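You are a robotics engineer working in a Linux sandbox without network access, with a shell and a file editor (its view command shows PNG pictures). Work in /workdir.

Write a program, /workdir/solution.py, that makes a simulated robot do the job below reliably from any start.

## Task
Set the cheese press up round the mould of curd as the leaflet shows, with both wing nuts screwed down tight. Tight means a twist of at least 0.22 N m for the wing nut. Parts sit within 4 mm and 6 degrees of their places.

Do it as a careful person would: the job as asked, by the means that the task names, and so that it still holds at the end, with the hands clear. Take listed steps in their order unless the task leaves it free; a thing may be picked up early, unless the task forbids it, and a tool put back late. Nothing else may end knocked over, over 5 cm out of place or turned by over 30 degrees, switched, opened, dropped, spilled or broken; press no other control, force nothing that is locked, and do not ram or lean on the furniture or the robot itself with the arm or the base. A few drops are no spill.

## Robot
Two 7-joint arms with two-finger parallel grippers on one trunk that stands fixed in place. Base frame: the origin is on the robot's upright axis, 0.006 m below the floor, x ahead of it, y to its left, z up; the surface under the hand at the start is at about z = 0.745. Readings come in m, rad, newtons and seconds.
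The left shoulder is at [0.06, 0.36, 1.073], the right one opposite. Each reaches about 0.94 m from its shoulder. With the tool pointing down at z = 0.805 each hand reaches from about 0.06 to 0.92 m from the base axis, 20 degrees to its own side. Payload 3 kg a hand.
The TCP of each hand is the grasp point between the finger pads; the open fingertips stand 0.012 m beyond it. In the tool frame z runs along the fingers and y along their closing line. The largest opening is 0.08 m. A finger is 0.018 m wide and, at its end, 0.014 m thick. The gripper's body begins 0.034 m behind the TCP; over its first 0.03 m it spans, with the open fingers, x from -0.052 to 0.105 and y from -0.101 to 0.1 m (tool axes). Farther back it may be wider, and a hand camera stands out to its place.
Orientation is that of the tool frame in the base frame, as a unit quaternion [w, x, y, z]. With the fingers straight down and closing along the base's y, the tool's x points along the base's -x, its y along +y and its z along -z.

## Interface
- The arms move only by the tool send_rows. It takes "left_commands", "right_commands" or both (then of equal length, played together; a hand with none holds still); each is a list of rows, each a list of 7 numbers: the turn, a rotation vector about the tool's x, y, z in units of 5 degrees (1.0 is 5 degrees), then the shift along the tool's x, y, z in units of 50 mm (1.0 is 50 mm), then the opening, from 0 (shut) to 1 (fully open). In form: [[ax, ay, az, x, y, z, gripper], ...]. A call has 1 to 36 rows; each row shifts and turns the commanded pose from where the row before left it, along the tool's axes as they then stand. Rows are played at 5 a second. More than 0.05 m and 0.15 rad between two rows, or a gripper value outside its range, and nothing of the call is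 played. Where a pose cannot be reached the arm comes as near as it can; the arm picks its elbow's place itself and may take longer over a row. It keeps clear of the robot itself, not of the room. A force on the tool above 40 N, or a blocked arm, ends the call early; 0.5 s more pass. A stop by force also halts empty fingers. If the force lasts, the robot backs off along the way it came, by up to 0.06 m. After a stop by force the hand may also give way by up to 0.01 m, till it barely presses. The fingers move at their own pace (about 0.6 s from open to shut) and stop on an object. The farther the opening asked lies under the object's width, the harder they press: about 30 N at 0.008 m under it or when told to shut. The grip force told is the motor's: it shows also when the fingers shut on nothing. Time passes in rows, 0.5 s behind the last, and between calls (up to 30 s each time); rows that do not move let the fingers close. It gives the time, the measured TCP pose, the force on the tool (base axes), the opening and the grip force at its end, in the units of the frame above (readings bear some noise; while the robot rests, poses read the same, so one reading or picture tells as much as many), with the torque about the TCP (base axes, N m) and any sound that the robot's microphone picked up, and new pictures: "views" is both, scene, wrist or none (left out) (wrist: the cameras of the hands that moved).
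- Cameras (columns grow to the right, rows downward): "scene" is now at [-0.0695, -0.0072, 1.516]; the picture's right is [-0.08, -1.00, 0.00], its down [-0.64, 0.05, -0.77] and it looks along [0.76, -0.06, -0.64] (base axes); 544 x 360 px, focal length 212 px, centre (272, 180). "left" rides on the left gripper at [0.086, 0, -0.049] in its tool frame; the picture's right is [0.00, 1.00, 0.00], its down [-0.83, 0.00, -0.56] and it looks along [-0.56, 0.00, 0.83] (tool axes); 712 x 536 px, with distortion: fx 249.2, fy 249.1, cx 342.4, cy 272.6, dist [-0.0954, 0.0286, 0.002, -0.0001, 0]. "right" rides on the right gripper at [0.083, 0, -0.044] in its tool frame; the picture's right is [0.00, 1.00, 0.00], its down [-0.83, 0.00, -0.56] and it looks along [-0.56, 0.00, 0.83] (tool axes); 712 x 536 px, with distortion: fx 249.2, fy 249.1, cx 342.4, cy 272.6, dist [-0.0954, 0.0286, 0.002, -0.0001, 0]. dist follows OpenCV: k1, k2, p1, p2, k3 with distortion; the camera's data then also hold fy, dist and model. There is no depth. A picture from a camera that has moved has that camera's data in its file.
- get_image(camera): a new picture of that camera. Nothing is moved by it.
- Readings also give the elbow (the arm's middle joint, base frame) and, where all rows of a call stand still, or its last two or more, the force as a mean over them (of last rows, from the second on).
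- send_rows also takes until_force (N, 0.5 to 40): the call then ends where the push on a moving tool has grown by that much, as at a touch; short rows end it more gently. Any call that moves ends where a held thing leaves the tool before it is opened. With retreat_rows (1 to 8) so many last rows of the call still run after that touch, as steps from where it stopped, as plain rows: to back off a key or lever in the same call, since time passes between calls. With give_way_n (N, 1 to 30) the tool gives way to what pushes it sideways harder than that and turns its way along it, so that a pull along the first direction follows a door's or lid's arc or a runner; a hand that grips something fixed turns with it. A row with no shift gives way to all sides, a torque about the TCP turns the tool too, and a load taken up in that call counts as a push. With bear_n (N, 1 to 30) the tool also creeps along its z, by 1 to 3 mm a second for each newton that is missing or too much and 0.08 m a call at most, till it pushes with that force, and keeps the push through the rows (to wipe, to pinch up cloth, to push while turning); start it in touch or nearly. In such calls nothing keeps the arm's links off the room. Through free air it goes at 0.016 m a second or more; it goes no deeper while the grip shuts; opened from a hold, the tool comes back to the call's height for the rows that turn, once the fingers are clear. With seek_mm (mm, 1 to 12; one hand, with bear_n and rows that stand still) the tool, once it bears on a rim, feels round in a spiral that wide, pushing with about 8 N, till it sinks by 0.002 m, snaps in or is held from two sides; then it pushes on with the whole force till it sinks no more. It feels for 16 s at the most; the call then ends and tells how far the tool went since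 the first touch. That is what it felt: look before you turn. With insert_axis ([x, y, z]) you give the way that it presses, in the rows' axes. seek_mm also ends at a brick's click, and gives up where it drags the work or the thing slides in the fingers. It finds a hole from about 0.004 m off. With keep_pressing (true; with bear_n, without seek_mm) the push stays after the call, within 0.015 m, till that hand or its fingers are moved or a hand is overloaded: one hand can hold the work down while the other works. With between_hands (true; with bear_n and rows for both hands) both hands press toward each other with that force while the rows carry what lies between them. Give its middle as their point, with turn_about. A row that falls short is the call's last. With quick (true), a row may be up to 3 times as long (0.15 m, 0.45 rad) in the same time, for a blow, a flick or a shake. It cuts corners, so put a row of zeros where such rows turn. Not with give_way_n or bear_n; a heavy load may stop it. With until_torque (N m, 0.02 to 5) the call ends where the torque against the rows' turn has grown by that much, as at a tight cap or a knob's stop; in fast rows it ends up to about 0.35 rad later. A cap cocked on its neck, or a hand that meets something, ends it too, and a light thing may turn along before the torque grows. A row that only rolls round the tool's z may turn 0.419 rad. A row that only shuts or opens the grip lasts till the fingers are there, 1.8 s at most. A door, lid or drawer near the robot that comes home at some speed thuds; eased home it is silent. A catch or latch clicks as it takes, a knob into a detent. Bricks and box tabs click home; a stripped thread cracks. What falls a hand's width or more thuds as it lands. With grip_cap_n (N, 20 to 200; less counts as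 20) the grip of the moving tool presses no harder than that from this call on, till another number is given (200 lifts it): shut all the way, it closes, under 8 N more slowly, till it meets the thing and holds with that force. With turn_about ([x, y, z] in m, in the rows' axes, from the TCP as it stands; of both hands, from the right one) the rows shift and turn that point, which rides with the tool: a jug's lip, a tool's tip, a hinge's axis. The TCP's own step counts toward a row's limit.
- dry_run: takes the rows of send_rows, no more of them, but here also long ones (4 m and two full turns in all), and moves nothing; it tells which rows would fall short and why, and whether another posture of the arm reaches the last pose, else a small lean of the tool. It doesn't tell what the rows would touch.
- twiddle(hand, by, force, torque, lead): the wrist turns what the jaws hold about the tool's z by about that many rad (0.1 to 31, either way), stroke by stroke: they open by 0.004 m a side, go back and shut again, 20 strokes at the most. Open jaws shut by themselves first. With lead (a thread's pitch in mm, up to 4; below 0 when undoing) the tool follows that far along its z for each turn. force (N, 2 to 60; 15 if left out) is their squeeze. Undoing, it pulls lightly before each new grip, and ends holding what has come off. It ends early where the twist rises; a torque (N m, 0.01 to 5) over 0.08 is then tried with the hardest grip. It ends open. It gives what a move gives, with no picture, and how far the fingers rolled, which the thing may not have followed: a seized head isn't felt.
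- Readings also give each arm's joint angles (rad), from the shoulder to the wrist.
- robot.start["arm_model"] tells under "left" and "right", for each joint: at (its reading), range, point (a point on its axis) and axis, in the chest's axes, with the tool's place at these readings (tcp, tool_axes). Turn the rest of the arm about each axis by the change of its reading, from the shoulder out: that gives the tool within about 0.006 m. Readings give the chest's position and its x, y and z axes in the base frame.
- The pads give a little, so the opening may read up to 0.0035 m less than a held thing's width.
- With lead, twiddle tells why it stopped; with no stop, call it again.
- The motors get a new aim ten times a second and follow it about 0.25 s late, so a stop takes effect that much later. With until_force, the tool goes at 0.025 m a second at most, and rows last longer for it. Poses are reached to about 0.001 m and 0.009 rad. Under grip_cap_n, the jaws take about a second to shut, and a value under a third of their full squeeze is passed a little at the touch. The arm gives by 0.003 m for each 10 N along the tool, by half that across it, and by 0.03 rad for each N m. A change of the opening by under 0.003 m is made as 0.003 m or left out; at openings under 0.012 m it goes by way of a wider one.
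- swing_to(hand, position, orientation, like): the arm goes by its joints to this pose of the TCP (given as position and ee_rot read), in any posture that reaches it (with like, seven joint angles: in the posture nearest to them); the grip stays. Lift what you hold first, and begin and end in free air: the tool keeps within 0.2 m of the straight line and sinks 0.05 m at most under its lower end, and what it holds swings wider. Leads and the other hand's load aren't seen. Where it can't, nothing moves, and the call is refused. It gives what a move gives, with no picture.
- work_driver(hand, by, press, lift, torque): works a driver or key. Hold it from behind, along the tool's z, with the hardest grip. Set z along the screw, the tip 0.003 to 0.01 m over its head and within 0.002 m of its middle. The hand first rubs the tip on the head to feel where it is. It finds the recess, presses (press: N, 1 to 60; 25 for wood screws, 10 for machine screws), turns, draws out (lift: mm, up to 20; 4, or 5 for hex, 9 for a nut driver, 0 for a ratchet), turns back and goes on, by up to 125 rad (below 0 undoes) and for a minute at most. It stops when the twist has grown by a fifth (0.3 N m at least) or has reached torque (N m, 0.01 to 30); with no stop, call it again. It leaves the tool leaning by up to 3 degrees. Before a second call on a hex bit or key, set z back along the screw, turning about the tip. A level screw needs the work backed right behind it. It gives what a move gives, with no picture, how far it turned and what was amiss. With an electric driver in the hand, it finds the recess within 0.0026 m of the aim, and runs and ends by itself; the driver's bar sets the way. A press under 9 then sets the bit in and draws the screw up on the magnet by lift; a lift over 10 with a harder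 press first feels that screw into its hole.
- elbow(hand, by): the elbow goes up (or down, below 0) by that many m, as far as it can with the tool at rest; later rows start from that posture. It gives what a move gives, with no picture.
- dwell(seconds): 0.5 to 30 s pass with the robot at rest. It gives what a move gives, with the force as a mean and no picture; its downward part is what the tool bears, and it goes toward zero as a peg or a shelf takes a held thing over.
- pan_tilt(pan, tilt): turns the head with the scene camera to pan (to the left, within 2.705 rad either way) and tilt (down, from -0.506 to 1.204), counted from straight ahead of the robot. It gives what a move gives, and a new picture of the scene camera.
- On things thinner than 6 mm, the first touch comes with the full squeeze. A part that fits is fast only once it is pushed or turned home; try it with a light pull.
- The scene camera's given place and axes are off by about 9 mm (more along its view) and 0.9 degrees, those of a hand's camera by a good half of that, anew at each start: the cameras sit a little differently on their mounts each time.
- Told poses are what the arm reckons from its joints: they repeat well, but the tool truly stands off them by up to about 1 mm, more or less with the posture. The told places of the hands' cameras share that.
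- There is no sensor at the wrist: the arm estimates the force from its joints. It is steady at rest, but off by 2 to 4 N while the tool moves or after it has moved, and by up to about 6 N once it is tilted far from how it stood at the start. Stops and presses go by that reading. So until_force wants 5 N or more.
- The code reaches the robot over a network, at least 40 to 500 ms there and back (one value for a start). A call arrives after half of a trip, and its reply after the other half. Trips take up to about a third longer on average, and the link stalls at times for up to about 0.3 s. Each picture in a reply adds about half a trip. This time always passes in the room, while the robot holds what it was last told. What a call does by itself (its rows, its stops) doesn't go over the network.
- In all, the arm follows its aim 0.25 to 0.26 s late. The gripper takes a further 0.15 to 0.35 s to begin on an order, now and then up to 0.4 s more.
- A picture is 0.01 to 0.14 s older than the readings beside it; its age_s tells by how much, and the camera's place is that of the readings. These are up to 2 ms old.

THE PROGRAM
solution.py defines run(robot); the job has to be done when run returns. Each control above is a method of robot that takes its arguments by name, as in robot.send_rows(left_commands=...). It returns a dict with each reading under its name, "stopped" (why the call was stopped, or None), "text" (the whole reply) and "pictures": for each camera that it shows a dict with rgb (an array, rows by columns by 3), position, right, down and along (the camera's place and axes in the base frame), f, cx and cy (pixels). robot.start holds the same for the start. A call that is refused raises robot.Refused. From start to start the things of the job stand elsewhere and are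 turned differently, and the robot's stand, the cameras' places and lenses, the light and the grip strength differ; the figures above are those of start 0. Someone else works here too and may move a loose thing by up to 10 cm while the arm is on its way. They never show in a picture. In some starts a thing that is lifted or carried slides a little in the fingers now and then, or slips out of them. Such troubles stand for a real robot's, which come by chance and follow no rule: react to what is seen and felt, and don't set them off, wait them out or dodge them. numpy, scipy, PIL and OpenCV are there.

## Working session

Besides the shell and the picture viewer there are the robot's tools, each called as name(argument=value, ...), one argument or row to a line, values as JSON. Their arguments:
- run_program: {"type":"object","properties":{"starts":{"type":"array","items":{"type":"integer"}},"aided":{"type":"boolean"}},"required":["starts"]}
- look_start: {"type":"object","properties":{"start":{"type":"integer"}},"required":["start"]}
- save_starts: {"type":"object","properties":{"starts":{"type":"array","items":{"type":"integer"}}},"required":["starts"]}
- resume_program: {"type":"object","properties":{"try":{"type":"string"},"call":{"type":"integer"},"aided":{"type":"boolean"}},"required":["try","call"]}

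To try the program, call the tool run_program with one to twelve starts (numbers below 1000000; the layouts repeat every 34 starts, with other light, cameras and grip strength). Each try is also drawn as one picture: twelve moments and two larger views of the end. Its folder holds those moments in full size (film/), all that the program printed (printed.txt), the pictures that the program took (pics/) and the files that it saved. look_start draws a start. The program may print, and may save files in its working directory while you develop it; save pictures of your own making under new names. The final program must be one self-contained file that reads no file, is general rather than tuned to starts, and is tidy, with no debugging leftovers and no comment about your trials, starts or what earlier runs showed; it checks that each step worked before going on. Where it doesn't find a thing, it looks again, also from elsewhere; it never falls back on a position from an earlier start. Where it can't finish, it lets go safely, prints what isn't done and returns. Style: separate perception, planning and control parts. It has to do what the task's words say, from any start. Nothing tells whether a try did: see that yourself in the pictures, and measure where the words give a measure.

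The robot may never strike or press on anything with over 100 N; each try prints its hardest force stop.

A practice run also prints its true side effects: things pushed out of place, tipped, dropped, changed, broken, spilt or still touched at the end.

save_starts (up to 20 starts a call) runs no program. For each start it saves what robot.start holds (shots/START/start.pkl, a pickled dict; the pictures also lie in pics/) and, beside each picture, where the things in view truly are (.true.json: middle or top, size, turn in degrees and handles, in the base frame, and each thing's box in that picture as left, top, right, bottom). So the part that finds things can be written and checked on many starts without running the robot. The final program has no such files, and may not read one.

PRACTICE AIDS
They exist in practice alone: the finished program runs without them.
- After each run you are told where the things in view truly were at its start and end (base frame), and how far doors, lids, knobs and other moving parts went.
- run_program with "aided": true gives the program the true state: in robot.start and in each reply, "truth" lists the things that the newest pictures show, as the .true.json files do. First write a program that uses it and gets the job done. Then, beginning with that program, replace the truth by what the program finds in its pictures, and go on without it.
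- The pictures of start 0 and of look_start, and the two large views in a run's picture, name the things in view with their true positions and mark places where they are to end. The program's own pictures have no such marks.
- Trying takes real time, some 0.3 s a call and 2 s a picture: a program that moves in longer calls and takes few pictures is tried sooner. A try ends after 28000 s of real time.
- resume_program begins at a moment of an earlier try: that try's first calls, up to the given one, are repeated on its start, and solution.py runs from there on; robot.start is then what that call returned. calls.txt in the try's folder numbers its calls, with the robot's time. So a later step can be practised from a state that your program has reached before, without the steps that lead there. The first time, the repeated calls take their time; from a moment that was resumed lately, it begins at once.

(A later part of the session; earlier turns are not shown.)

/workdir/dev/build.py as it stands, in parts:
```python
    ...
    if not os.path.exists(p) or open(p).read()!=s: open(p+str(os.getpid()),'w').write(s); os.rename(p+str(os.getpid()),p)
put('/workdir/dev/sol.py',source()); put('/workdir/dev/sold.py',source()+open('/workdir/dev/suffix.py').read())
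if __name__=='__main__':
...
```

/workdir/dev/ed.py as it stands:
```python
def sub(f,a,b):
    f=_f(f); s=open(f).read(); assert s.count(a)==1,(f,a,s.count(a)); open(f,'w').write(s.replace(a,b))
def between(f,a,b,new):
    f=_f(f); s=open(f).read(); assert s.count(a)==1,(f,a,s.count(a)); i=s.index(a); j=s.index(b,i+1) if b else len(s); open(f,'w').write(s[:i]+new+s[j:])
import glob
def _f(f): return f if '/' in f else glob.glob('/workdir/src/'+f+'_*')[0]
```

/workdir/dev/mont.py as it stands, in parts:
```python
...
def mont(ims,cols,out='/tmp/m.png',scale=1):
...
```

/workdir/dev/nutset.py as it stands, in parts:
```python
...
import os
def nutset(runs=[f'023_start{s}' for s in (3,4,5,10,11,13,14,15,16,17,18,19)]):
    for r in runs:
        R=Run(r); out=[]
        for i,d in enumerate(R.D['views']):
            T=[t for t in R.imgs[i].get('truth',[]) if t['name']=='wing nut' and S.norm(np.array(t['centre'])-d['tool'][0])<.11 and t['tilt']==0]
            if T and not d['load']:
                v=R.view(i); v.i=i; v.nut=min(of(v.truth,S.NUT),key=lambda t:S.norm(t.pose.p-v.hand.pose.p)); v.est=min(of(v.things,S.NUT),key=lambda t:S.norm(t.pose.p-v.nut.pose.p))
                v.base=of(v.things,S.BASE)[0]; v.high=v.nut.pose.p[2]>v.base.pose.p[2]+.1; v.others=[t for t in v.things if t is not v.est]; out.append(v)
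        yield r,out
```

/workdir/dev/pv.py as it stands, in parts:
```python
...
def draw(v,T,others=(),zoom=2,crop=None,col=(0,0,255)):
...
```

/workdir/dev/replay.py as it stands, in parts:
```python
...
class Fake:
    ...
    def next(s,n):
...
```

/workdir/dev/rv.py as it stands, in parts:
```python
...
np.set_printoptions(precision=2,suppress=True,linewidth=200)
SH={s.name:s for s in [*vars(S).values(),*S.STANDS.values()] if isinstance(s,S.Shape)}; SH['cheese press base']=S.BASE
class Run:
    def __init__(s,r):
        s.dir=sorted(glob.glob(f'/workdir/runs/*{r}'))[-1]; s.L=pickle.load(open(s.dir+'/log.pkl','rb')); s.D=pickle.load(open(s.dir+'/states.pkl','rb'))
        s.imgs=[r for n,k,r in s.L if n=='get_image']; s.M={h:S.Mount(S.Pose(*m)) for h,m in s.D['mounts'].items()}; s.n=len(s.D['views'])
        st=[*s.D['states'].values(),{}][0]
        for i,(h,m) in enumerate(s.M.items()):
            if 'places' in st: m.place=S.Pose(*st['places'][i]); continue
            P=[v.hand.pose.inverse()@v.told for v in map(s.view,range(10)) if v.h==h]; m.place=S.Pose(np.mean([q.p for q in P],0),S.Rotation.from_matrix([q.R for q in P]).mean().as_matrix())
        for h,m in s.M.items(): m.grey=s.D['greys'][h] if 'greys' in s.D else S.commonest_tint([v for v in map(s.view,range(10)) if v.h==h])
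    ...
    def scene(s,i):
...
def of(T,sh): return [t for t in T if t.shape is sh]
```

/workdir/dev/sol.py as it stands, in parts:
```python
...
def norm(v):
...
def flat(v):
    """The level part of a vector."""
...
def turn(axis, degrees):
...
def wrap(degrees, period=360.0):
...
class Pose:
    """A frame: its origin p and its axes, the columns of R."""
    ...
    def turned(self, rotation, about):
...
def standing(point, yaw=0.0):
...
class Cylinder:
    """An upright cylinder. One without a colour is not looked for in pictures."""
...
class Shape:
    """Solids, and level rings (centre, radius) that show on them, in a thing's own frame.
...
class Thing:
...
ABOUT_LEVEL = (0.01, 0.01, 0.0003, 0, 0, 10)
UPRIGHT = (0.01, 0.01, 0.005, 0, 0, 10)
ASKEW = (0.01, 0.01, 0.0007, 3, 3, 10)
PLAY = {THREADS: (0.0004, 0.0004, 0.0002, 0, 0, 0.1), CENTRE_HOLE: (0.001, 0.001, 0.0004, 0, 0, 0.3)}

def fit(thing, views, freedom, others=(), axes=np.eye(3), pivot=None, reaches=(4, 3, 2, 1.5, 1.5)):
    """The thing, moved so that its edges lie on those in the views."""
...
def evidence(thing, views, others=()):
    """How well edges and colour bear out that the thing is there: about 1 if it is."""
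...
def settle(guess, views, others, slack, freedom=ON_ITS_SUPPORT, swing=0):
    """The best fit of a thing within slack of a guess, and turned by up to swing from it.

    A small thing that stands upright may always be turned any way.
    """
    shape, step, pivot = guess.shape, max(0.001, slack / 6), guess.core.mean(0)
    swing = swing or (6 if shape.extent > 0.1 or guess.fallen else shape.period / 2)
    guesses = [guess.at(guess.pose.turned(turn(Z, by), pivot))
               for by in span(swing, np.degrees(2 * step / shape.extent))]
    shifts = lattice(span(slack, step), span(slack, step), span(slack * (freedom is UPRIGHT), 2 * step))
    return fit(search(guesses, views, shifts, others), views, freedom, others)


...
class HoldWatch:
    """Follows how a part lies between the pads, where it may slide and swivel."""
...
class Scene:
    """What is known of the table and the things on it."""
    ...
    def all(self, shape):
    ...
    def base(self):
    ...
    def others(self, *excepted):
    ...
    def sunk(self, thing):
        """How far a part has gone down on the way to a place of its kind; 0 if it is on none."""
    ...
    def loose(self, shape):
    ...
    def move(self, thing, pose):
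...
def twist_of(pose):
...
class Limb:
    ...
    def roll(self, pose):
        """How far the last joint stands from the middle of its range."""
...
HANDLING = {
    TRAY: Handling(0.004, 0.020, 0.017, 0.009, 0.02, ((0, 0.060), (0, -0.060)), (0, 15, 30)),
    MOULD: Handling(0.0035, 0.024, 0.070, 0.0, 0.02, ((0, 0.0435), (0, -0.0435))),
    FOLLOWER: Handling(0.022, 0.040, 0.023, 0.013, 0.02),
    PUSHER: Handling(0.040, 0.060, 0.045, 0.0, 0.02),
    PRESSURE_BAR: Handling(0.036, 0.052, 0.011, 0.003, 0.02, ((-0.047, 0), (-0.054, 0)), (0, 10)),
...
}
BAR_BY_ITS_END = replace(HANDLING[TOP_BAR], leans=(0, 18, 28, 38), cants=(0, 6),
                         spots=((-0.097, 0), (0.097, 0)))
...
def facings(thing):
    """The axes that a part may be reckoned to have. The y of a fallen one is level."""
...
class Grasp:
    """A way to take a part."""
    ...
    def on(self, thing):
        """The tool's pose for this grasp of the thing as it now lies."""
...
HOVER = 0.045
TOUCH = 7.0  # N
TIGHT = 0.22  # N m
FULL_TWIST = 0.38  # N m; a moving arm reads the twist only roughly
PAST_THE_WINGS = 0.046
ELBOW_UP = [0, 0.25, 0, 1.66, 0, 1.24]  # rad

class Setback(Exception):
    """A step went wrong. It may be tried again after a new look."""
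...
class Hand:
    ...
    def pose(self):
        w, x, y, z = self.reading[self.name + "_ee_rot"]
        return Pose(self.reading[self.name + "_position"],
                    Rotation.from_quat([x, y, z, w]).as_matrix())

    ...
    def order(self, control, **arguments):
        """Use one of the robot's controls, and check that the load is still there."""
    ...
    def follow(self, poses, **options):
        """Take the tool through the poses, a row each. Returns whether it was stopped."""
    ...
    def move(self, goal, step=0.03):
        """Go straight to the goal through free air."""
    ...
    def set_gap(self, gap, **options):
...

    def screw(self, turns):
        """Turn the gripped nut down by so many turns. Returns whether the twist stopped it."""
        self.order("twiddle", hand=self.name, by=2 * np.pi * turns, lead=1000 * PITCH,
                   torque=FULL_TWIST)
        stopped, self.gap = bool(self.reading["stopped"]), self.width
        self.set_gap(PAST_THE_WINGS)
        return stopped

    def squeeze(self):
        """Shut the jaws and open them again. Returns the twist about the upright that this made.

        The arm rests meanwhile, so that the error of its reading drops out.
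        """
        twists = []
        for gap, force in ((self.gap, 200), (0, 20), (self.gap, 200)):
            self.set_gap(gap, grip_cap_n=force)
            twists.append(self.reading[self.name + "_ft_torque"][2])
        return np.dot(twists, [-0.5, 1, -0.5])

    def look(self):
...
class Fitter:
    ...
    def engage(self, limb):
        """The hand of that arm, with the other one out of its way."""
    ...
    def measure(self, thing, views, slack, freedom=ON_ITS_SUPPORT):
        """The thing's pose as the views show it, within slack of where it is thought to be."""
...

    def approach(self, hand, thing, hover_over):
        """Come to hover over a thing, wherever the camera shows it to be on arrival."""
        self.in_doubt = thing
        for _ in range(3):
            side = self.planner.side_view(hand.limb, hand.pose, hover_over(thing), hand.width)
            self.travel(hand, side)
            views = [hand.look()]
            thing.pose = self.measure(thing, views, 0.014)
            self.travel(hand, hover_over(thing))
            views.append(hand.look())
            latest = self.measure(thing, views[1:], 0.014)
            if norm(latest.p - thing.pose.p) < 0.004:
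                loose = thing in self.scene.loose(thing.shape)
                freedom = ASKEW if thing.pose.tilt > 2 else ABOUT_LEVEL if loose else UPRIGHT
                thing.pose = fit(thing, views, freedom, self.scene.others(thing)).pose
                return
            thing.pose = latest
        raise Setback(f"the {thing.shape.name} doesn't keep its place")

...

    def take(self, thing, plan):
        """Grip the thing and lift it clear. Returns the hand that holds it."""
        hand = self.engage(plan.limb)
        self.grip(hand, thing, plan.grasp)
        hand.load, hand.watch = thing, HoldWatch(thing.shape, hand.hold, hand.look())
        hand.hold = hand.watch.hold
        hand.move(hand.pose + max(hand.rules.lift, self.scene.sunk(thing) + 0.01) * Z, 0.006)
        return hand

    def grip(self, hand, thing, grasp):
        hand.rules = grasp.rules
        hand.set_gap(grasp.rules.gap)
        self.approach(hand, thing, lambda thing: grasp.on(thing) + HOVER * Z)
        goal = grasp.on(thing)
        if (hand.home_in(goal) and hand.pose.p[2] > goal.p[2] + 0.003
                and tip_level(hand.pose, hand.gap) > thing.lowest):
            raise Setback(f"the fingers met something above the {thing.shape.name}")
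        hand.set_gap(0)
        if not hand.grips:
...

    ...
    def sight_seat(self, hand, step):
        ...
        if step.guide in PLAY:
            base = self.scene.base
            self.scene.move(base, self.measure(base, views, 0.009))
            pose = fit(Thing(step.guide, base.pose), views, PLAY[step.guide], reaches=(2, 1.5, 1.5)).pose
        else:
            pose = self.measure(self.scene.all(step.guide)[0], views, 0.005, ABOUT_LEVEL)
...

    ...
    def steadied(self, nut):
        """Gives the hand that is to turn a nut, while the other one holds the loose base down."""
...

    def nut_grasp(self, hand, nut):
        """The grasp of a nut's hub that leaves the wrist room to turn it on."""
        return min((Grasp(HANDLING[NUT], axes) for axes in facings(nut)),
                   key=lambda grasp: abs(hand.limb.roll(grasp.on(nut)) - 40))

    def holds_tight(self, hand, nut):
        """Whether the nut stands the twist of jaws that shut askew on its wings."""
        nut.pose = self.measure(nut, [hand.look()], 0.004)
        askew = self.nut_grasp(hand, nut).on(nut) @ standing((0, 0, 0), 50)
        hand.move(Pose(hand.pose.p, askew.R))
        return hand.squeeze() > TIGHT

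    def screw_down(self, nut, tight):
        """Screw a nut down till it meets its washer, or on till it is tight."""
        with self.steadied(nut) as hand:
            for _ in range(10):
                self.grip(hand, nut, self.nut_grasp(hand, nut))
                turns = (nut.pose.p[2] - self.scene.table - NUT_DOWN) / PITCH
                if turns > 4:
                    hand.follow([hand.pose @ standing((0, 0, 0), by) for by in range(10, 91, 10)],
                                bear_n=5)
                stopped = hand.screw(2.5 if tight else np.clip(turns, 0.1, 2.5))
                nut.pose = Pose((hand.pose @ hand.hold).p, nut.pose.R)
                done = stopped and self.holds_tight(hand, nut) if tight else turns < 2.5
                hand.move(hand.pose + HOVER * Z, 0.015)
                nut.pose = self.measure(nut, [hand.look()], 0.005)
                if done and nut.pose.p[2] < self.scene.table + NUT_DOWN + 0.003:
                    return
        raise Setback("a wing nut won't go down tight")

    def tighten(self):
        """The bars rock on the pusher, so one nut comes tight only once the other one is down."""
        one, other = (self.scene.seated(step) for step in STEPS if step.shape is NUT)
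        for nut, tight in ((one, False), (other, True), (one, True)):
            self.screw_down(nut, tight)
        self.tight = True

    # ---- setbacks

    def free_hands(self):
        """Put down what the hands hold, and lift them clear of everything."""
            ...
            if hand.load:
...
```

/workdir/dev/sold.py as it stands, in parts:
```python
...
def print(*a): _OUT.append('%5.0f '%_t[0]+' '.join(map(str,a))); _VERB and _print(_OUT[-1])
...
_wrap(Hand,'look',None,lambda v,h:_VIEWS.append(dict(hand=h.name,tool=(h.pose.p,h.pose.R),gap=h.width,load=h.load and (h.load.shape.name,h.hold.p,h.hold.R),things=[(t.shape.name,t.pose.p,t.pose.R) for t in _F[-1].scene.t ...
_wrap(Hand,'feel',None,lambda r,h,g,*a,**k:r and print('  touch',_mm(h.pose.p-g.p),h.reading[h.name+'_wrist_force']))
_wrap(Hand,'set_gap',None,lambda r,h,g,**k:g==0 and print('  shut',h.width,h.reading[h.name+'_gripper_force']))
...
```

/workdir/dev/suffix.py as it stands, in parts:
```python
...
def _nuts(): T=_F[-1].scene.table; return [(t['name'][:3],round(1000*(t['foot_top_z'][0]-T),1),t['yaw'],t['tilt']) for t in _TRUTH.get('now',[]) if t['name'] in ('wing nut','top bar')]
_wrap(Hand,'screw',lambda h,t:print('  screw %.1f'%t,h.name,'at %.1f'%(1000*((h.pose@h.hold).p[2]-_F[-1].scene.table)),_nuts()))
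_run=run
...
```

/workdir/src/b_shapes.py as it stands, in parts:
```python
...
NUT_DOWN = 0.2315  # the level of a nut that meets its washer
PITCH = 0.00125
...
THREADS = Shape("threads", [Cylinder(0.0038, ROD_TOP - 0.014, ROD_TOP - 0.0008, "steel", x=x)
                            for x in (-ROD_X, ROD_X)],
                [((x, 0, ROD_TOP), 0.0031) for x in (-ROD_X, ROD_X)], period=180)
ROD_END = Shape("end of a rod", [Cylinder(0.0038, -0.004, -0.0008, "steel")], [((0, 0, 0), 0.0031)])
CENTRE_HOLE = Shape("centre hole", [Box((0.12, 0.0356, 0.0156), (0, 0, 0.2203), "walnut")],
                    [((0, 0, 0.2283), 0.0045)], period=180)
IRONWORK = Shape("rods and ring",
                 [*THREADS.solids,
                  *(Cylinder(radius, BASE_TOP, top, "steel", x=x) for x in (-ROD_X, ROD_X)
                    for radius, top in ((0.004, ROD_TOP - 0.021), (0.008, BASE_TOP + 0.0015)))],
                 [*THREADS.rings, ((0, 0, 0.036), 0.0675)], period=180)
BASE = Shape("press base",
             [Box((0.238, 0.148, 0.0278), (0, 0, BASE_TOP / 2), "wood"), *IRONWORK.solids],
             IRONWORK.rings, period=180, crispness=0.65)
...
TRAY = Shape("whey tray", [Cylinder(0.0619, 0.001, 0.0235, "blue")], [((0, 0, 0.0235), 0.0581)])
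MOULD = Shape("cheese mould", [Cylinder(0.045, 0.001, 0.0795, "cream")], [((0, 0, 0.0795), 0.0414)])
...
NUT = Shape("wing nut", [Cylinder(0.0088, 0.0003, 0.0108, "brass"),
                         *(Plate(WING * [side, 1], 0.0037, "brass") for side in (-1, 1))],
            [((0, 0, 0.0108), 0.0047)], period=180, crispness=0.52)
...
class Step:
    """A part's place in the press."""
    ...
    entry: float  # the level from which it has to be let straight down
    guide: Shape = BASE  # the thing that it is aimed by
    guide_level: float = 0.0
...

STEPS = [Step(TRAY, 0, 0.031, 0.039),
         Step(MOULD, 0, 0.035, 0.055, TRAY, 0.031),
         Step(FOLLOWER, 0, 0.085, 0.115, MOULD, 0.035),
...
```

```bash
cd /workdir/dev && python - <<'E'
from ed import *
sub('b','''ROD_END = Shape("end of a rod", [Cylinder(0.0038, -0.004, -0.0008, "steel")], [((0, 0, 0), 0.0031)])
''','')
from rv import *
for s in (3,4,5,10,11,13,14,15,16,17,18,19):
    R=Run(f'023_start{s}'); last=None; o=''
    for i,r in enumerate(R.imgs):
        for t in r.get('truth',[]):
            if t['name']=='cheese press base':
                q=np.r_[np.array(t['centre'][:2])*1000,t['yaw']]
                if last is not None and abs(q-last).max()>1.5: o+=' %d:%s'%(i,(q-last).round().astype(int))
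                if last is None or abs(q-last).max()>1.5: last=q
    print(s,o)
R=Run('023_start5')
k=[i for i,(n,a,r) in enumerate(R.L) if n=='twiddle']
print([x for x in R.L[k[0]][2].keys() if not x.startswith(('left','right'))])
for i in k:
    h=R.L[i][1]['hand']; o='left' if h=='right' else 'right'; a=next(r for n,_,r in R.L[i-1::-1] if n!='get_image'); b=R.L[i][2]
    print(h,1000*(np.array(b[h+'_position'])-a[h+'_position']),b[h+'_wrist_force'],'helper',1000*(np.array(b[o+'_position'])-a[o+'_position']),b[o+'_wrist_force'],b['fingers rolled'])
E
```

```text
3 
4  147:[ 3 -2 -2]
5  145:[-11  -1  -7]
10 
11  193:[-10  -1  -7]
13 
14  161:[ 1 -2  0]
15 
16  177:[ 0  2 -1] 181:[ 2  1 -1]
17  139:[ 1 -2 -1] 143:[ 2 -1 -1]
18  122:[ 1 -1 -2]
19 
['stopped', 'text', 'time_s', 'chest position', 'chest axes', 'head pan, tilt', 'fingers rolled', 'strokes', 'truth', 'pictures']
left [ 0.2  0.1 -2.5] [0.3, -0.9, -0.2] helper [-0.4 -0.4  0. ] [0.0, -1.0, 26.0] 15.708
left [ 0.2  0.  -3.1] [2.6, 0.7, 0.3] helper [-0.5 -0.4  0. ] [0.7, -0.7, 27.3] 13.614
left [-0.8  1.2 -2.3] [0.7, 1.0, -1.0] helper [0. 0. 0.] [-0.6, -0.4, 26.5] 6.772
right [-1.6  0.1 -1.5] [1.3, 0.0, 0.9] helper [-0.1  0.   0. ] [-1.0, 0.2, 20.9] 14.137
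right [ 0.  -1.4 -3.5] [-0.6, -0.6, 1.4] helper [ 0.3 -0.1  0. ] [-1.4, -0.6, 23.2] 15.708
right [ 0.2  0.6 -1.8] [0.1, -0.1, 1.0] helper [-0.3  0.8  0. ] [-2.6, 0.8, 21.2] 15.708
right [-0.1 -0.3 -1.7] [0.4, -0.5, 1.5] helper [0. 0. 0.] [-3.3, 0.3, 22.1] 7.243
left [-0.7  0.8 -0.4] [-1.7, 0.6, 0.1] helper [-0.6  0.8 -0.1] [-2.8, 0.1, 26.4] 8.029
```

```bash
cd /workdir/dev && cat > /tmp/a.py <<'E'
from nutset import *
rng=np.random.default_rng(0); E=[]
for r,V in nutset():
    V=[v for v in V if v.high and v.gap>.04 and v.hand.pose.p[2]>v.nut.pose.p[2]+.04 and of(v.truth,S.BASE)]; s=''
    for v in V[-4:]:
        b=of(v.truth,S.BASE)[0]; sc=S.Scene(v.base.pose.p[2]); sc.things=v.things
        tp=S.Pose(S.flat(b.pose.p)+sc.table*S.Z,b.pose.R)
        sc.move(v.base,tp.turned(S.turn(S.Z,rng.uniform(0,9)),v.nut.pose.p)); o=sc.others(v.base); t0=time.time()
        n=S.fit(S.settle(v.base,[v],o,.016,swing=10),[v],S.ON_ITS_SUPPORT,o)
        s+=' %.1f/%.1f°/%.2f'%(1e3*S.norm(n.pose.p-tp.p),S.wrap(n.pose.yaw-tp.yaw,180),S.evidence(n,[v],o))
    print(r[9:],s,'%.2f'%(time.time()-t0))
E
python - < /tmp/a.py
```

```text
Traceback (most recent call last):
  File "<stdin>", line 4, in <module>
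AttributeError: 'View' object has no attribute 'gap'
```

```bash
cd /workdir/dev && sed -i "s/v.i=i;/v.i=i; v.gap=d['gap'];/" nutset.py && python - < /tmp/a.py
```

```text
3  0.5/0.2°/1.01 1.5/-0.6°/0.84 0.8/-0.7°/0.96 0.5/0.2°/1.07 0.14
4  0.8/0.4°/0.95 1.2/0.3°/0.83 1.4/0.3°/0.93 1.1/0.2°/0.90 0.12
5  1.1/-0.3°/0.98 1.3/0.5°/0.88 0.4/0.2°/1.14 1.1/0.1°/0.95 0.13
10  0.4/-0.5°/0.80 0.9/-0.4°/1.16 1.0/-0.5°/0.89 0.8/-0.1°/1.01 0.12
11  1.2/-0.5°/0.86 1.5/-0.1°/1.00 0.6/-0.3°/1.05 0.9/-0.4°/0.93 0.13
13  1.3/0.2°/0.88 0.3/0.1°/1.17 1.0/-0.1°/0.92 1.2/0.3°/1.02 0.13
14  1.7/-0.1°/1.07 1.0/-0.2°/0.74 1.4/-0.5°/0.76 1.8/-0.1°/0.59 0.11
15  0.8/0.3°/0.88 1.0/0.2°/0.97 0.2/0.6°/0.88 0.6/0.5°/0.91 0.13
16  0.3/-0.4°/0.88 1.1/-0.1°/0.80 1.3/0.1°/0.97 1.2/0.0°/1.05 0.12
17  0.7/0.1°/0.91 0.3/-0.0°/0.88 0.9/0.4°/0.98 0.4/0.4°/1.02 0.12
18  1.0/-0.4°/1.20 0.8/-0.2°/1.16 1.4/-0.3°/0.76 1.0/-0.2°/1.18 0.12
19  1.1/-0.5°/0.97 1.2/-0.5°/0.77 0.4/-0.3°/1.00 0.8/-0.4°/0.92 0.13
```

```bash
cd /workdir/dev && python - <<'E'
from ed import *
sub('d','(6 if shape.extent > 0.1 or guess.fallen else','(700 * slack if shape.extent > 0.1 or guess.fallen else')
between('f','    def screw(self, turns):','    def squeeze','''    def screw(self, depth):
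        """Turn the gripped nut down. Returns about how far it went, and if the twist stopped it."""
        self.order("twiddle", hand=self.name, by=depth / FEED, lead=1000 * PITCH, torque=FULL_TWIST)
        outcome = self.reading["fingers rolled"] * FEED, bool(self.reading["stopped"])
        self.set_gap(PAST_THE_WINGS)
        return outcome

''')
sub('f','PAST_THE_WINGS = 0.046\n','FEED = 0.85 * PITCH / (2 * np.pi)  # of a nut for each rad of the fingers, which slip on its hub\nPAST_THE_WINGS = 0.046\n')
sub('f','''                loose = thing in self.scene.loose(thing.shape)
                freedom = ASKEW if thing.pose.tilt > 2 else ABOUT_LEVEL if loose else UPRIGHT
''','''                freedom = UPRIGHT if self.scene.sunk(thing) else ABOUT_LEVEL
                freedom = ASKEW if thing.pose.tilt > 2 else freedom
''')
between('f','    def take(self, thing, plan):','        goal = grasp.on(thing)','''    def take(self, thing, plan):
        """Grip the thing and lift it clear. Returns the hand that holds it."""
        hand = self.engage(plan.limb)
        self.poise(hand, thing, plan.grasp)
        self.grip(hand, thing, plan.grasp)
        hand.load, hand.watch = thing, HoldWatch(thing.shape, hand.hold, hand.look())
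        hand.hold = hand.watch.hold
        hand.move(hand.pose + max(hand.rules.lift, self.scene.sunk(thing) + 0.01) * Z, 0.006)
        return hand

    def poise(self, hand, thing, grasp):
        hand.rules = grasp.rules
        hand.set_gap(grasp.rules.gap)
        self.approach(hand, thing, lambda thing: grasp.on(thing) + HOVER * Z)

    def grip(self, hand, thing, grasp):
''')
sub('f','''            base = self.scene.base
            self.scene.move(base, self.measure(base, views, 0.009))
            pose = fit(Thing(step.guide, base.pose), views, PLAY[step.guide], reaches=(2, 1.5, 1.5)).pose
''','''            guide = Thing(step.guide, self.follow_base(views))
            pose = fit(guide, views, PLAY[step.guide], reaches=(2, 1.5, 1.5)).pose
''')
sub('f','''    def approach(self, hand''','''    def follow_base(self, views):
        base = self.scene.base
        self.scene.move(base, self.measure(base, views, 0.014))
        return base.pose

    def approach(self, hand''')
between('f','    def nut_grasp(self, hand, nut):','    # ---- setbacks','''    def nut_grasp(self, hand, nut):
        """The grasp of a nut's hub that leaves the wrist room to turn it on."""
        return min((Grasp(NUT_ON_ITS_ROD, axes) for axes in facings(nut)),
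                   key=lambda grasp: abs(hand.limb.roll(grasp.on(nut)) - 40))

    def see_wings(self, nut, view):
        nut.pose = Pose(nut.pose.p, self.measure(nut, [view], 0.005).R)

    def holds_tight(self, hand, nut):
        """Whether the nut stands the twist of jaws that shut askew on its wings."""
        self.see_wings(nut, hand.look())
        askew = self.nut_grasp(hand, nut).on(nut) @ standing((0, 0, 0), 50)
        hand.move(Pose(hand.pose.p, askew.R))
        return hand.squeeze() > SURELY_TIGHT

    def screw_down(self, nut, tight):
        """Screw a nut down till it meets its washer, or on till it is tight."""
        down = self.scene.table + NUT_DOWN
        with self.steadied(nut) as hand:
            for _ in range(12):
                grasp, reckoned = self.nut_grasp(hand, nut), nut.pose.p[2]
                self.poise(hand, nut, grasp)
                nut.pose += (reckoned - nut.pose.p[2]) / 2 * Z
                self.grip(hand, nut, grasp)
                height = nut.pose.p[2] - down
                if height > 0.0045:
                    hand.start_thread()
                depth, stopped = hand.screw(BOUT if tight else np.clip(height, BOUT / 20, BOUT))
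                nut.pose += -depth * Z
                done = stopped and self.holds_tight(hand, nut) if tight else height < BOUT
                hand.move(hand.pose + HOVER * Z, 0.015)
                view = hand.look()
                self.follow_base([view])
                self.see_wings(nut, view)
                if done and nut.pose.p[2] < down + 0.003:
                    return
        raise Setback("a wing nut won't go down tight")

    def tighten(self):
        """The bars rock on the pusher, so one nut comes tight only once the other one is down."""
        other, one = sorted(self.scene.all(NUT), key=lambda nut: nut.pose.p[1])
        for nut, tight in ((one, False), (other, True), (one, True)):
            self.screw_down(nut, tight)
        self.tight = True

''')
sub('f','''    def screw(self, depth):''','''    def start_thread(self):
        self.follow([self.pose @ standing((0, 0, 0), by) for by in range(10, 91, 10)], bear_n=5)

    def screw(self, depth):''')
sub('f','TIGHT = 0.22  # N m\n','SURELY_TIGHT = 0.28  # N m; the job asks for 0.22\n')
sub('f','PAST_THE_WINGS = 0.046\n','BOUT = 0.003  # a nut is turned down by so much between two looks\nPAST_THE_WINGS = 0.046\n')
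sub('e','BAR_BY_ITS_END = ','NUT_ON_ITS_ROD = replace(HANDLING[NUT], level=0.0105)\nBAR_BY_ITS_END = ')
sub('/workdir/dev/suffix.py',"print('  screw %.1f'%t,","print('  screw %.1f'%(1000*t),")
E
python lint.py; W=200 ./lg 023_start11 250 380 | grep -v 'homed\|#' | head -30;  W=200 ./lg 023_start14 1515 1940 | grep -v 'homed\|#' | head -50
```

```text
  251   measure follower disc [48] (-0.4 -0.1 0.0) 0.0° ev 0.91  T (-0.2 0.1 0.2) 
  251 == install pusher block 0 call 149
  251  take L (0.0, 0.0) 0.045 0>0 lean 0 cost 0.2 twist -45
  259   measure pusher block [49] (0.2 -0.4 0.0) 0.0° ev 1.06  T (-0.3 0.2 -0.5) 
  260   measure pusher block [50] (0.4 -0.5 0.0) 0.0° ev 0.96  T (0.1 -0.2 -0.5) 
  267   shut 0.0402 34.9
  267   hold [51] (-0.8 -0.0 -0.0) -0.0° ag 0.70>0.76  T (0.6 0.4 -0.2) 
  279   hold [52] (0.0 -0.0 0.0) 0.0° ag 0.54>0.54  T (0.0 -0.5 -0.5) 
  281   hold [53] = ag 0.60>0.60  T (-0.1 -0.4 -0.2) 
  281   measure follower disc [52, 53] (0.2 0.2 0.0) -0.0° ev 0.85  T (0.1 0.3 0.2) 
  286   hold [54] (-0.0 -0.0 0.0) 0.0° ag 0.64>0.64  T (-0.7 -0.6 0.3) yaw 0.0 tilt 1
  286   entered True (-0.7 0.0 -9.9) lean 0.5
  288   lowered True (-1.3 0.5 1.0)
  291   measure pusher block [55] (0.2 0.4 0.0) -0.0° ev 0.85  T (-0.0 0.2 0.2) 
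  291 Looking again: the pusher block sits off its place.
  329   relocate pusher block [56, 65] True (0.3 -0.8 -0.7) 0°  T (0.3 -0.6 -0.5) 
  347   relocate pusher block [66, 68] True (0.3 -0.4 0.0) -0°  T (0.5 -1.1 -0.5) 
  347 == install pressure bar 0 call 211
  347  slide pressure bar L at 84 (-31.8 96.9 0.0) turn 20 cost 1.0 lean 35
  368   shut 0.0 24.3
  372   measure pressure bar [69] (-0.4 0.6 0.0) -0.1° ev 1.12  T (-0.3 0.3 -0.5) yaw -0.4
  374   measure pressure bar [70] (0.1 0.0 0.0) 0.1° ev 1.19  T (-0.2 0.3 -0.5) yaw -0.3
  377   touch (0.7 -1.0 8.4) [1.2, 1.4, 1.6]
 1515   measure gauge pin [167] (0.1 -0.0 0.0) -0.0° ev 1.23  T (0.0 1.1 0.1) 
 1516   measure gauge pin [168] (-0.4 -1.2 0.0) -0.0° ev 1.65  T (-0.4 -0.1 0.1) 
 1522   shut 0.015 27.9
 1522   hold [169] (-0.4 0.0 0.0) -0.0° ag 0.75>0.76  T (0.9 1.4 0.0) 
 1527 Looking again: the gauge pin has left the fingers.
 1569   relocate gauge pin [170, 179] True (-115.9 86.1 -149.3) -4° tilt 87  T~ (3.0 0.1 1.7) yaw 21.0 tilt 87/87
 1579   relocate gauge pin [180, 182] True (1.4 1.1 1.4) -1° tilt 88  T~ (3.8 0.9 1.1) yaw 21.0 tilt 88/87
 1579 == install gauge pin 0 call 683
 1579  take R (0.0, 0.0) 0.075 0 tilt 88>0 lean 72 cost 2.6 twist 113
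 1591   measure gauge pin [183] (-4.8 -1.1 0.0) 2.7° ev 1.84  T~ (0.7 0.5 1.1) yaw 21.0 tilt 88/87
 1592   measure gauge pin [184] (0.4 1.1 0.0) -0.7° ev 1.71  T~ (0.7 1.4 1.1) yaw 21.0 tilt 88/87
 1598   shut 0.015 27.9
 1598   hold [185] (-0.5 -0.0 -0.0) 0.0° ag 0.76>0.78  T~ (0.2 0.7 2.3) yaw 20.0 tilt 87/87
 1608   hold [186] = ag 0.61>0.61  T (0.4 1.8 -1.6) yaw 0.0 tilt 2
 1614  take R (0.0, 0.0) 0.075 0>0 lean 0 cost 0.0 twist 45
 1623 Looking again: the gauge pin is not where it was expected.
 1664   relocate gauge pin [188, 197] True (-8.6 -30.1 4.7) -154° tilt 88  T~ (-2.3 1.5 1.5) yaw -171.0 tilt 88/87
 1675   relocate gauge pin [198, 200] True (-0.0 -0.3 0.8) -0° tilt 89  T~ (-2.2 1.2 0.7) yaw -171.0 tilt 89/87
 1675 == install gauge pin 0 call 737
 1675  take R (0.0, 0.0) 0.075 0 tilt 89>0 lean -52 cost 1.7 twist 100
 1688   measure gauge pin [201] (1.2 0.6 0.0) 1.4° ev 1.79  T~ (-1.9 1.7 0.7) yaw -171.0 tilt 89/87
 1689   measure gauge pin [202] (0.3 0.2 0.0) 0.5° ev 1.74  T~ (-2.0 1.8 0.7) yaw -171.0 tilt 89/87
 1695   shut 0.0147 28.1
 1695   hold [203] (-0.2 -0.0 0.0) 0.0° ag 0.84>0.84  T~ (-3.5 2.0 0.6) yaw -169.0 tilt 88/87
 1702   hold [204] (0.0 -0.0 -0.0) 0.0° ag 0.61>0.61  T (-0.4 1.1 0.9) yaw 0.0 tilt 1
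 1706   touch (1.3 -0.9 3.4) [0.2, 0.9, -1.5]
 1709  take R (0.0, 0.0) 0.075 0>0 lean 0 cost 0.0 twist 45
 1715   measure gauge pin [205] (-1.6 0.9 0.0) -0.0° ev 1.47  T (0.4 0.7 0.1) 
 1716   measure gauge pin [206] (-0.9 -0.8 0.0) -0.0° ev 1.90  T (-0.5 -0.1 0.1) 
 1722   shut 0.015 28.3
 1722   hold [207] (-0.5 0.0 0.0) 0.0° ag 0.75>0.77  T (0.4 1.4 -0.1) 
 1727 Looking again: the gauge pin has left the fingers.
 1767   relocate gauge pin [208, 217] False (0.0 0.0 0.0) 0°  T~ (154.5 29.7 930.1) yaw -100.0 tilt 0/87
 1780   relocate gauge pin [218, 220] False (0.0 0.0 0.0) 0°  T~ (154.5 29.7 930.1) yaw -100.0 tilt 0/87
 1780 == install gauge pin 0 call 802
 1780  take L (0.0, 0.0) 0.075 0>0 lean 0 cost 0.0 twist -90
 1794 Looking again: the gauge pin is not where it was expected.
 1833   relocate gauge pin [222, 231] False (0.0 0.0 0.0) 0°  T~ (154.5 29.7 930.1) yaw -100.0 tilt 0/87
 1846   relocate gauge pin [232, 234] False (0.0 0.0 0.0) 0°  T~ (154.5 29.7 930.1) yaw -100.0 tilt 0/87
 1846 == install gauge pin 0 call 838
 1846  take L (0.0, 0.0) 0.075 0>0 lean 0 cost 0.0 twist -90
 1861 Looking again: the gauge pin is not where it was expected.
 1897   relocate gauge pin [236, 245] False (0.0 0.0 0.0) 0° 
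 1911   relocate gauge pin [246, 248] False (0.0 0.0 0.0) 0°  T~ (154.5 29.7 930.1) yaw -100.0 tilt 0/87
 1911 == install gauge pin 0 call 874
 1911  take L (0.0, 0.0) 0.075 0>0 lean 0 cost 0.0 twist -90
 1927 Giving up: the gauge pin is not where it was expected.
 1927 Not fitted: gauge pin.
 1934 real 4139 s, cpu 218 s
```

```bash
cd /workdir/dev && python - <<'E'
from rv import *
def tr(R,i,n):
    for j in list(range(i,-1,-1)):
        for t in R.imgs[j].get('truth',[]):
            if t['name']==n: return np.array(t['centre'][:2])*1e3
def f(v): return '(%4.1f %4.1f)'%tuple(v[:2])
for s in (3,4,5,10,11,13,14,15,16,17,18,19):
    R=Run(f'023_start{s}'); D=R.D['views']; o='%2d'%s
    for sh in (S.TRAY,S.MOULD):
        I=[i for i,d in enumerate(D) if d['load'] and d['load'][0]==sh.name][-3:]; V=[R.view(i) for i in I[:2]]
        for v in V: v.load=v.held
        b=of(V[0].things,S.BASE)[0]; ot=[t for t in V[0].things if t is not b]; B=tr(R,I[0],'cheese press base')
        m=S.fit(S.settle(b,V,ot,.009),V,S.ON_ITS_SUPPORT,ot); m2=S.fit(S.Thing(S.IRONWORK,m.pose),V,S.ON_ITS_SUPPORT,ot)
        o+=' | tw %4.0f base %s ev%.1f iron %s held %s end %s'%(S.twist_of(V[1].hand.pose),f(m.pose.p[:2]*1e3-B),S.evidence(m,V,ot),f(m2.pose.p[:2]*1e3-B),f(tr(R,I[2],sh.name)-B),f(tr(R,I[2]+1,sh.name)-B))
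    i=[i for i,d in enumerate(D) if d['load'] and d['load'][0]=='pusher block'][-1]+1
    print(o,f(tr(R,i,'follower disc')-B),f(tr(R,i,'pusher block')-B),f(tr(R,R.n-1,'pusher block')-tr(R,R.n-1,'cheese press base')))
E
```

```text
 3 | tw   85 base ( 0.0 -0.4) ev1.0 iron ( 0.1 -0.4) held (-1.0 -1.0) end (-1.0 -1.0) | tw  -79 base (-0.7 -0.6) ev1.1 iron (-0.1 -0.4) held (-2.0 -1.0) end (-2.0 -1.0) (-2.0 -1.0) (-3.0  0.0) (-2.0  1.0)
 4 | tw  -86 base ( 0.4 -0.6) ev1.0 iron ( 0.5 -0.7) held ( 0.0  0.0) end ( 0.0  0.0) | tw  -72 base (-0.0 -0.1) ev1.1 iron ( 0.6 -0.3) held (-1.0  1.0) end (-1.0  1.0) (-1.0  1.0) ( 0.0  0.0) ( 0.0  1.0)
 5 | tw  -86 base ( 0.1 -0.1) ev1.0 iron ( 0.2 -0.1) held ( 0.0 -1.0) end ( 0.0 -1.0) | tw  -70 base (-0.2  0.0) ev1.2 iron ( 0.5 -0.0) held (-2.0  0.0) end (-2.0  0.0) (-2.0 -1.0) (-2.0 -1.0) (-2.0 -1.0)
10 | tw  -79 base ( 0.5 -0.4) ev0.9 iron ( 0.8 -0.2) held ( 0.0  0.0) end ( 0.0  0.0) | tw  -64 base ( 0.0  0.2) ev1.1 iron ( 1.0  0.1) held ( 0.0 -1.0) end ( 0.0 -1.0) ( 0.0 -1.0) ( 0.0 -1.0) ( 1.0 -1.0)
11 | tw  -74 base ( 0.1  0.3) ev1.0 iron ( 0.2  0.2) held (-1.0  1.0) end (-1.0  1.0) | tw  -58 base (-0.7  0.5) ev1.1 iron ( 0.2  0.7) held (-3.0  1.0) end (-2.0  0.0) (-4.0  1.0) (-4.0  1.0) (-3.0  1.0)
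13 | tw  -73 base (-0.3  0.3) ev1.0 iron (-0.3  0.2) held (-1.0  1.0) end ( 0.0  0.0) | tw  -58 base (-0.9  0.5) ev1.1 iron (-0.2  0.5) held (-2.0  1.0) end (-2.0  1.0) (-2.0  1.0) (-2.0  2.0) (-2.0  2.0)
14 | tw   76 base (-0.3  0.9) ev1.1 iron ( 0.2  0.8) held (-1.0  0.0) end (-1.0  0.0) | tw  -88 base ( 0.8  0.4) ev1.1 iron ( 1.3  0.0) held (-2.0  0.0) end (-2.0  0.0) (-2.0  0.0) (-3.0  1.0) (-3.0  1.0)
15 | tw   90 base ( 0.3  0.2) ev0.9 iron ( 1.3  0.4) held ( 0.0  0.0) end ( 0.0  0.0) | tw  -75 base (-0.4 -0.2) ev1.1 iron ( 0.0 -0.4) held (-1.0  0.0) end (-1.0  1.0) ( 0.0  0.0) ( 0.0  0.0) ( 0.0  0.0)
16 | tw  -66 base ( 0.2  0.8) ev0.9 iron ( 0.2  0.8) held ( 0.0  0.0) end ( 0.0  0.0) | tw  -51 base (-0.3  1.0) ev1.0 iron ( 0.3  1.0) held (-1.0  1.0) end (-1.0  1.0) ( 0.0  1.0) ( 1.0  2.0) ( 1.0  1.0)
17 | tw   76 base (-0.2  0.4) ev1.1 iron ( 1.0  0.1) held (-1.0  0.0) end (-1.0  0.0) | tw  -88 base (-0.4 -0.2) ev1.2 iron (-0.1 -0.4) held (-2.0  1.0) end (-2.0  1.0) (-2.0  0.0) (-2.0  0.0) (-2.0  1.0)
18 | tw   75 base ( 0.5 -0.8) ev1.1 iron ( 0.7 -0.9) held ( 0.0  0.0) end ( 0.0 -1.0) | tw  -90 base (-1.5 -0.7) ev1.2 iron (-0.8 -1.0) held (-2.0  0.0) end (-1.0  0.0) (-1.0  0.0) (-1.0  1.0) ( 0.0  1.0)
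19 | tw   86 base (-0.7  1.5) ev1.0 iron (-0.3  1.4) held (-1.0  0.0) end (-1.0  1.0) | tw -109 base (-0.9 -0.1) ev1.3 iron (-1.4 -0.4) held ( 0.0  1.0) end ( 1.0  1.0) ( 1.0  2.0) ( 1.0  2.0) ( 1.0  3.0)
```

```bash
cd /workdir/dev && python - <<'E'
from ed import *
sub('b','''STEPS = [Step(TRAY, 0, 0.031, 0.039),
         Step(MOULD, 0, 0.035, 0.055, TRAY, 0.031),''','''STEPS = [Step(TRAY, 0, 0.031, 0.039),
         Step(MOULD, 0, 0.035, 0.055),''')
sub('b','guide: Shape = BASE ','guide: Shape = IRONWORK ')
between('c','PLAY = {','\n\n\ndef fit','''PLAY = {IRONWORK: (0.001, 0.001, 0, 0, 0, 0.3), THREADS: (0.0004, 0.0004, 0.0002, 0, 0, 0.1),
        CENTRE_HOLE: (0.001, 0.001, 0.0004, 0, 0, 0.3)}''')
E
cat fall2.py; for a in "6 500 720" "9 1480 1700" "11 950 1090" "11 1480 1930" "8 960 1250"; do set -- $a; W=150 ./lg 022_start$1 $2 $3 | grep 'relocate\|take'; echo; done
```

```text
from tscene import *
rng=np.random.default_rng(int(sys.argv[1])); bad=0
for k in range(int(sys.argv[2])):
    i=rng.choice([5,6,10,12]); n=rng.integers(34); sc,P=scene(n,i); st=S.STEPS[i]; t=min(sc.loose(st.shape),key=lambda t:t.pose.p[1])
    A=S.FALLS[t.shape]; p0=t.pose.p
    while 1:
        t.pose=S.standing(p0+rng.normal(0,.04,3),rng.uniform(0,360))@S.posed(t.shape,A[rng.integers(len(A))]).pose; t.pose=sc.resting(t,sc.others(t)).pose
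        if t.middle[2]<sc.table+.021 and t.fallen and S.clearance(S.dots(t.skin),[o for o in sc.others(t) if o.shape is not S.BOARD])>0: break
    if P.picks(t,S.handlings(t)): continue
    o=[]; bad+=1
    for l,s in [x for h in S.handlings(t) for x in P.styles(h)]:
        for f in S.facings(t):
            g=S.replace(s,facing=f); p=g.on(t)
            if l.strain(p)<100 and l.strain(p+.05*S.Z)<100:
                oth=sc.others(t); b=S.clearance(l.body(p),oth,sc.table); fi=S.clearance(S.carried(p,S.finger_beads(g.rules.gap)),[x for x in oth if x.shape is not S.BOARD]); o.append((min(b-.002,fi-.001),round(1000*b),round(1000*fi),round(P.pick_cost(l,t,g))))
    near=min((o_ for o_ in sc.others(t) if o_.shape is not S.BOARD),key=lambda x:x.distance(t.skin).min())
    print(n,t.shape.name,'h %.0f'%(1000*(t.lowest-sc.table)),max(o)[1:] if o else 'unreachable',near.shape.name,'%.0f'%(1000*near.distance(t.skin).min()))
print(bad)
  534   relocate wing nut [72, 81] True (-2.1 -32.7 -100.4) 4°  T (1.0 -0.8 0.9) yaw -0.9 tilt 0
  577   relocate wing nut [82, 84] True (-0.5 0.3 -0.0) 0°  T (0.5 -0.5 0.9) yaw -0.4 tilt 0
  647   relocate wing nut [85, 94] True (0.5 -0.8 0.0) -0°  T (1.0 -1.2 0.9) yaw -0.9 tilt 0
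  689   relocate wing nut [95, 97] True (-0.6 0.8 -0.0) -0°  T (0.4 -0.5 0.9) yaw -0.9 tilt 0
  718  take R (0.0, 0.0) 0.075 0>0 lean 0 cost 0.0 twist 45

 1500   relocate wing nut [252, 254] True (0.1 -0.4 -0.0) -1°  T (0.7 -0.7 0.1) yaw 0.4 tilt 0
 1563   relocate wing nut [255, 264] True (-0.2 0.4 -0.0) 0°  T (0.5 -0.4 0.1) yaw 0.7 tilt 0
 1598   relocate wing nut [265, 267] True (0.1 -0.3 0.0) -0°  T (0.5 -0.7 0.1) yaw 0.3 tilt 0
 1657   relocate wing nut [268, 277] True (0.0 0.2 0.0) 1°  T (0.6 -0.5 0.1) yaw 1.0 tilt 0
 1693   relocate wing nut [278, 280] True (0.0 -0.4 -0.0) -0°  T (0.6 -0.8 0.1) yaw 0.6 tilt 0

  961   relocate press spring [173, 175] True (-0.4 -1.8 0.2) 0° tilt 90  T~ (-0.3 -1.4 -0.7) yaw -11.0 tilt 90/90
 1005   relocate press spring [176, 185] True (0.4 1.8 -0.4) -1° tilt 90  T~ (-0.1 0.5 -0.9) yaw -11.0 tilt 90/90
 1022   relocate press spring [186, 188] False (0.0 0.0 0.0) 0° tilt 90  T~ (-0.1 0.5 -0.9) yaw -11.0 tilt 90/90
 1066   relocate press spring [189, 198] True (0.0 0.5 0.3) 0° tilt 91  T~ (0.1 0.9 -1.0) yaw -11.0 tilt 91/90
 1088   relocate press spring [199, 201] True (0.3 -1.1 -0.8) -1° tilt 89  T~ (0.2 -0.1 -1.1) yaw -11.0 tilt 89/90

 1506   relocate wing nut [271, 273] True (0.2 -0.4 0.0) 0°  T (0.0 -0.6 -0.4) yaw -0.2 tilt 0
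 1560   relocate wing nut [274, 283] True (-0.3 0.4 -0.0) 0°  T (-0.2 -0.3 -0.4) yaw -0.1 tilt 0
 1597   relocate wing nut [284, 286] True (0.2 -0.5 -0.0) 0°  T (-0.0 -0.8 -0.4) yaw 0.1 tilt 0
 1624  take R (0.0, 0.0) 0.009 0>0 lean 0 cost 0.2 twist 81
 1681   relocate wing nut [290, 299] True (15.4 11.7 -79.4) -73° tilt 8  T~ (-0.9 -0.3 7.7) yaw 13.0 tilt 8/0
 1707   relocate wing nut [300, 302] True (-146.0 292.0 0.1) 84° tilt 89  T~ (-156.6 292.2 -2.6) yaw 13.0 tilt 89/0
 1707  take R (0.0, 0.0) 0.014 0 tilt 89>0 lean -45 cost 3.9 twist -179
 1778   relocate wing nut [304, 313] False (0.0 0.0 0.0) 0° tilt 89  T~ (-156.6 292.2 -2.6) yaw 13.0 tilt 89/0
 1810   relocate wing nut [314, 316] True (-59.4 237.5 0.2) -3° tilt 90  T~ (-195.0 529.5 -2.6) yaw 13.0 tilt 90/0
 1810  take L (0.0, 0.0) 0.014 0 tilt 90>0 lean -45 cost 3.8 twist -2
 1873   relocate wing nut [318, 327] True (46.4 346.1 -0.0) 10° tilt 90  T~ (-148.3 878.0 -2.6) yaw 13.0 tilt 90/0
 1902   relocate wing nut [328, 330] True (237.1 -306.1 9.5) 38° tilt 91  T~ (87.8 580.1 6.8) yaw 13.0 tilt 91/0

  966   relocate gauge pin [165, 174] True (8.4 1.4 -0.3) 0°  T (2.0 1.4 -0.4) 
  966   relocate press spring [165, 174] False (0.0 0.0 0.0) 0°  T~ (-4.8 6.9 99.5) yaw -154.0 tilt 0/90
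 1005   relocate steel washer [175, 177] True (8.3 0.3 0.0) 0°  T (1.0 0.6 -0.1) 
 1005   relocate steel washer [175, 177] True (7.8 -0.1 0.0) -0°  T (0.9 -0.2 -0.1) 
 1005   relocate wing nut [175, 177] True (7.3 -0.1 -0.3) 0°  T (0.9 0.1 -0.4) yaw 0.9 tilt 0
 1005   relocate wing nut [175, 177] True (8.1 0.1 -0.3) 0°  T (0.1 -0.5 -0.4) yaw 0.8 tilt 0
 1005   relocate press spring [175, 177] True (-99.8 -263.4 -59.8) 0° tilt 34  T~ (-3.2 24.7 33.2) yaw 105.0 tilt 34/180
 1005  take R (0.0, 0.0) 0.038 0 tilt 34>0 lean 0 cost 2.6 twist 88
 1083   relocate press spring [180, 189] False (0.0 0.0 0.0) 0° tilt 34  T~ (-4.2 11.1 33.2) yaw 105.0 tilt 34/180
 1098   relocate press spring [190, 192] True (117.7 253.8 -19.9) -142° tilt 87  T~ (-1.1 -1.6 0.4) yaw -154.0 tilt 87/90
 1098  take R (0.0, 0.0) 0.031 0 tilt 87>90 lean 110 cost 3.5 twist -44
 1172   relocate press spring [194, 203] True (-23.3 24.9 26.4) 174° tilt 135  T~ (-0.4 -1.9 11.3) yaw -154.0 tilt 135/90
 1196   relocate press spring [204, 206] True (18.6 -26.0 -25.1) 165° tilt 90  T~ (0.1 1.6 0.9) yaw -154.0 tilt 90/90
 1196  take R (0.0, 0.0) 0.02 0 tilt 90>90 lean 110 cost 3.9 twist -64
```

```bash
cd /workdir/dev && python - <<'E'
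from rv import *
ims=[]
for r,i,sh in (('022_start6',96,S.NUT),('022_start9',253,S.NUT),('022_start11',272,S.NUT),('022_start11',174,S.SPRING),('022_start11',301,S.NUT),('022_start8',191,S.SPRING),('022_start8',193,S.SPRING),('022_start8',205,S.SPRING)):
    R=Run(r); v=R.view(i); T=R.view(min(i+2,R.n-1) if i!=301 and i!=193 else i).things
    t=min(of(T,sh),key=lambda t:S.norm(S.flat(t.pose.p-v.hand.pose.p)))
    ims.append(draw(v,[t],T,2,crop=(170,170)))
mont(ims,4)
E
```

```text
(no output)
```

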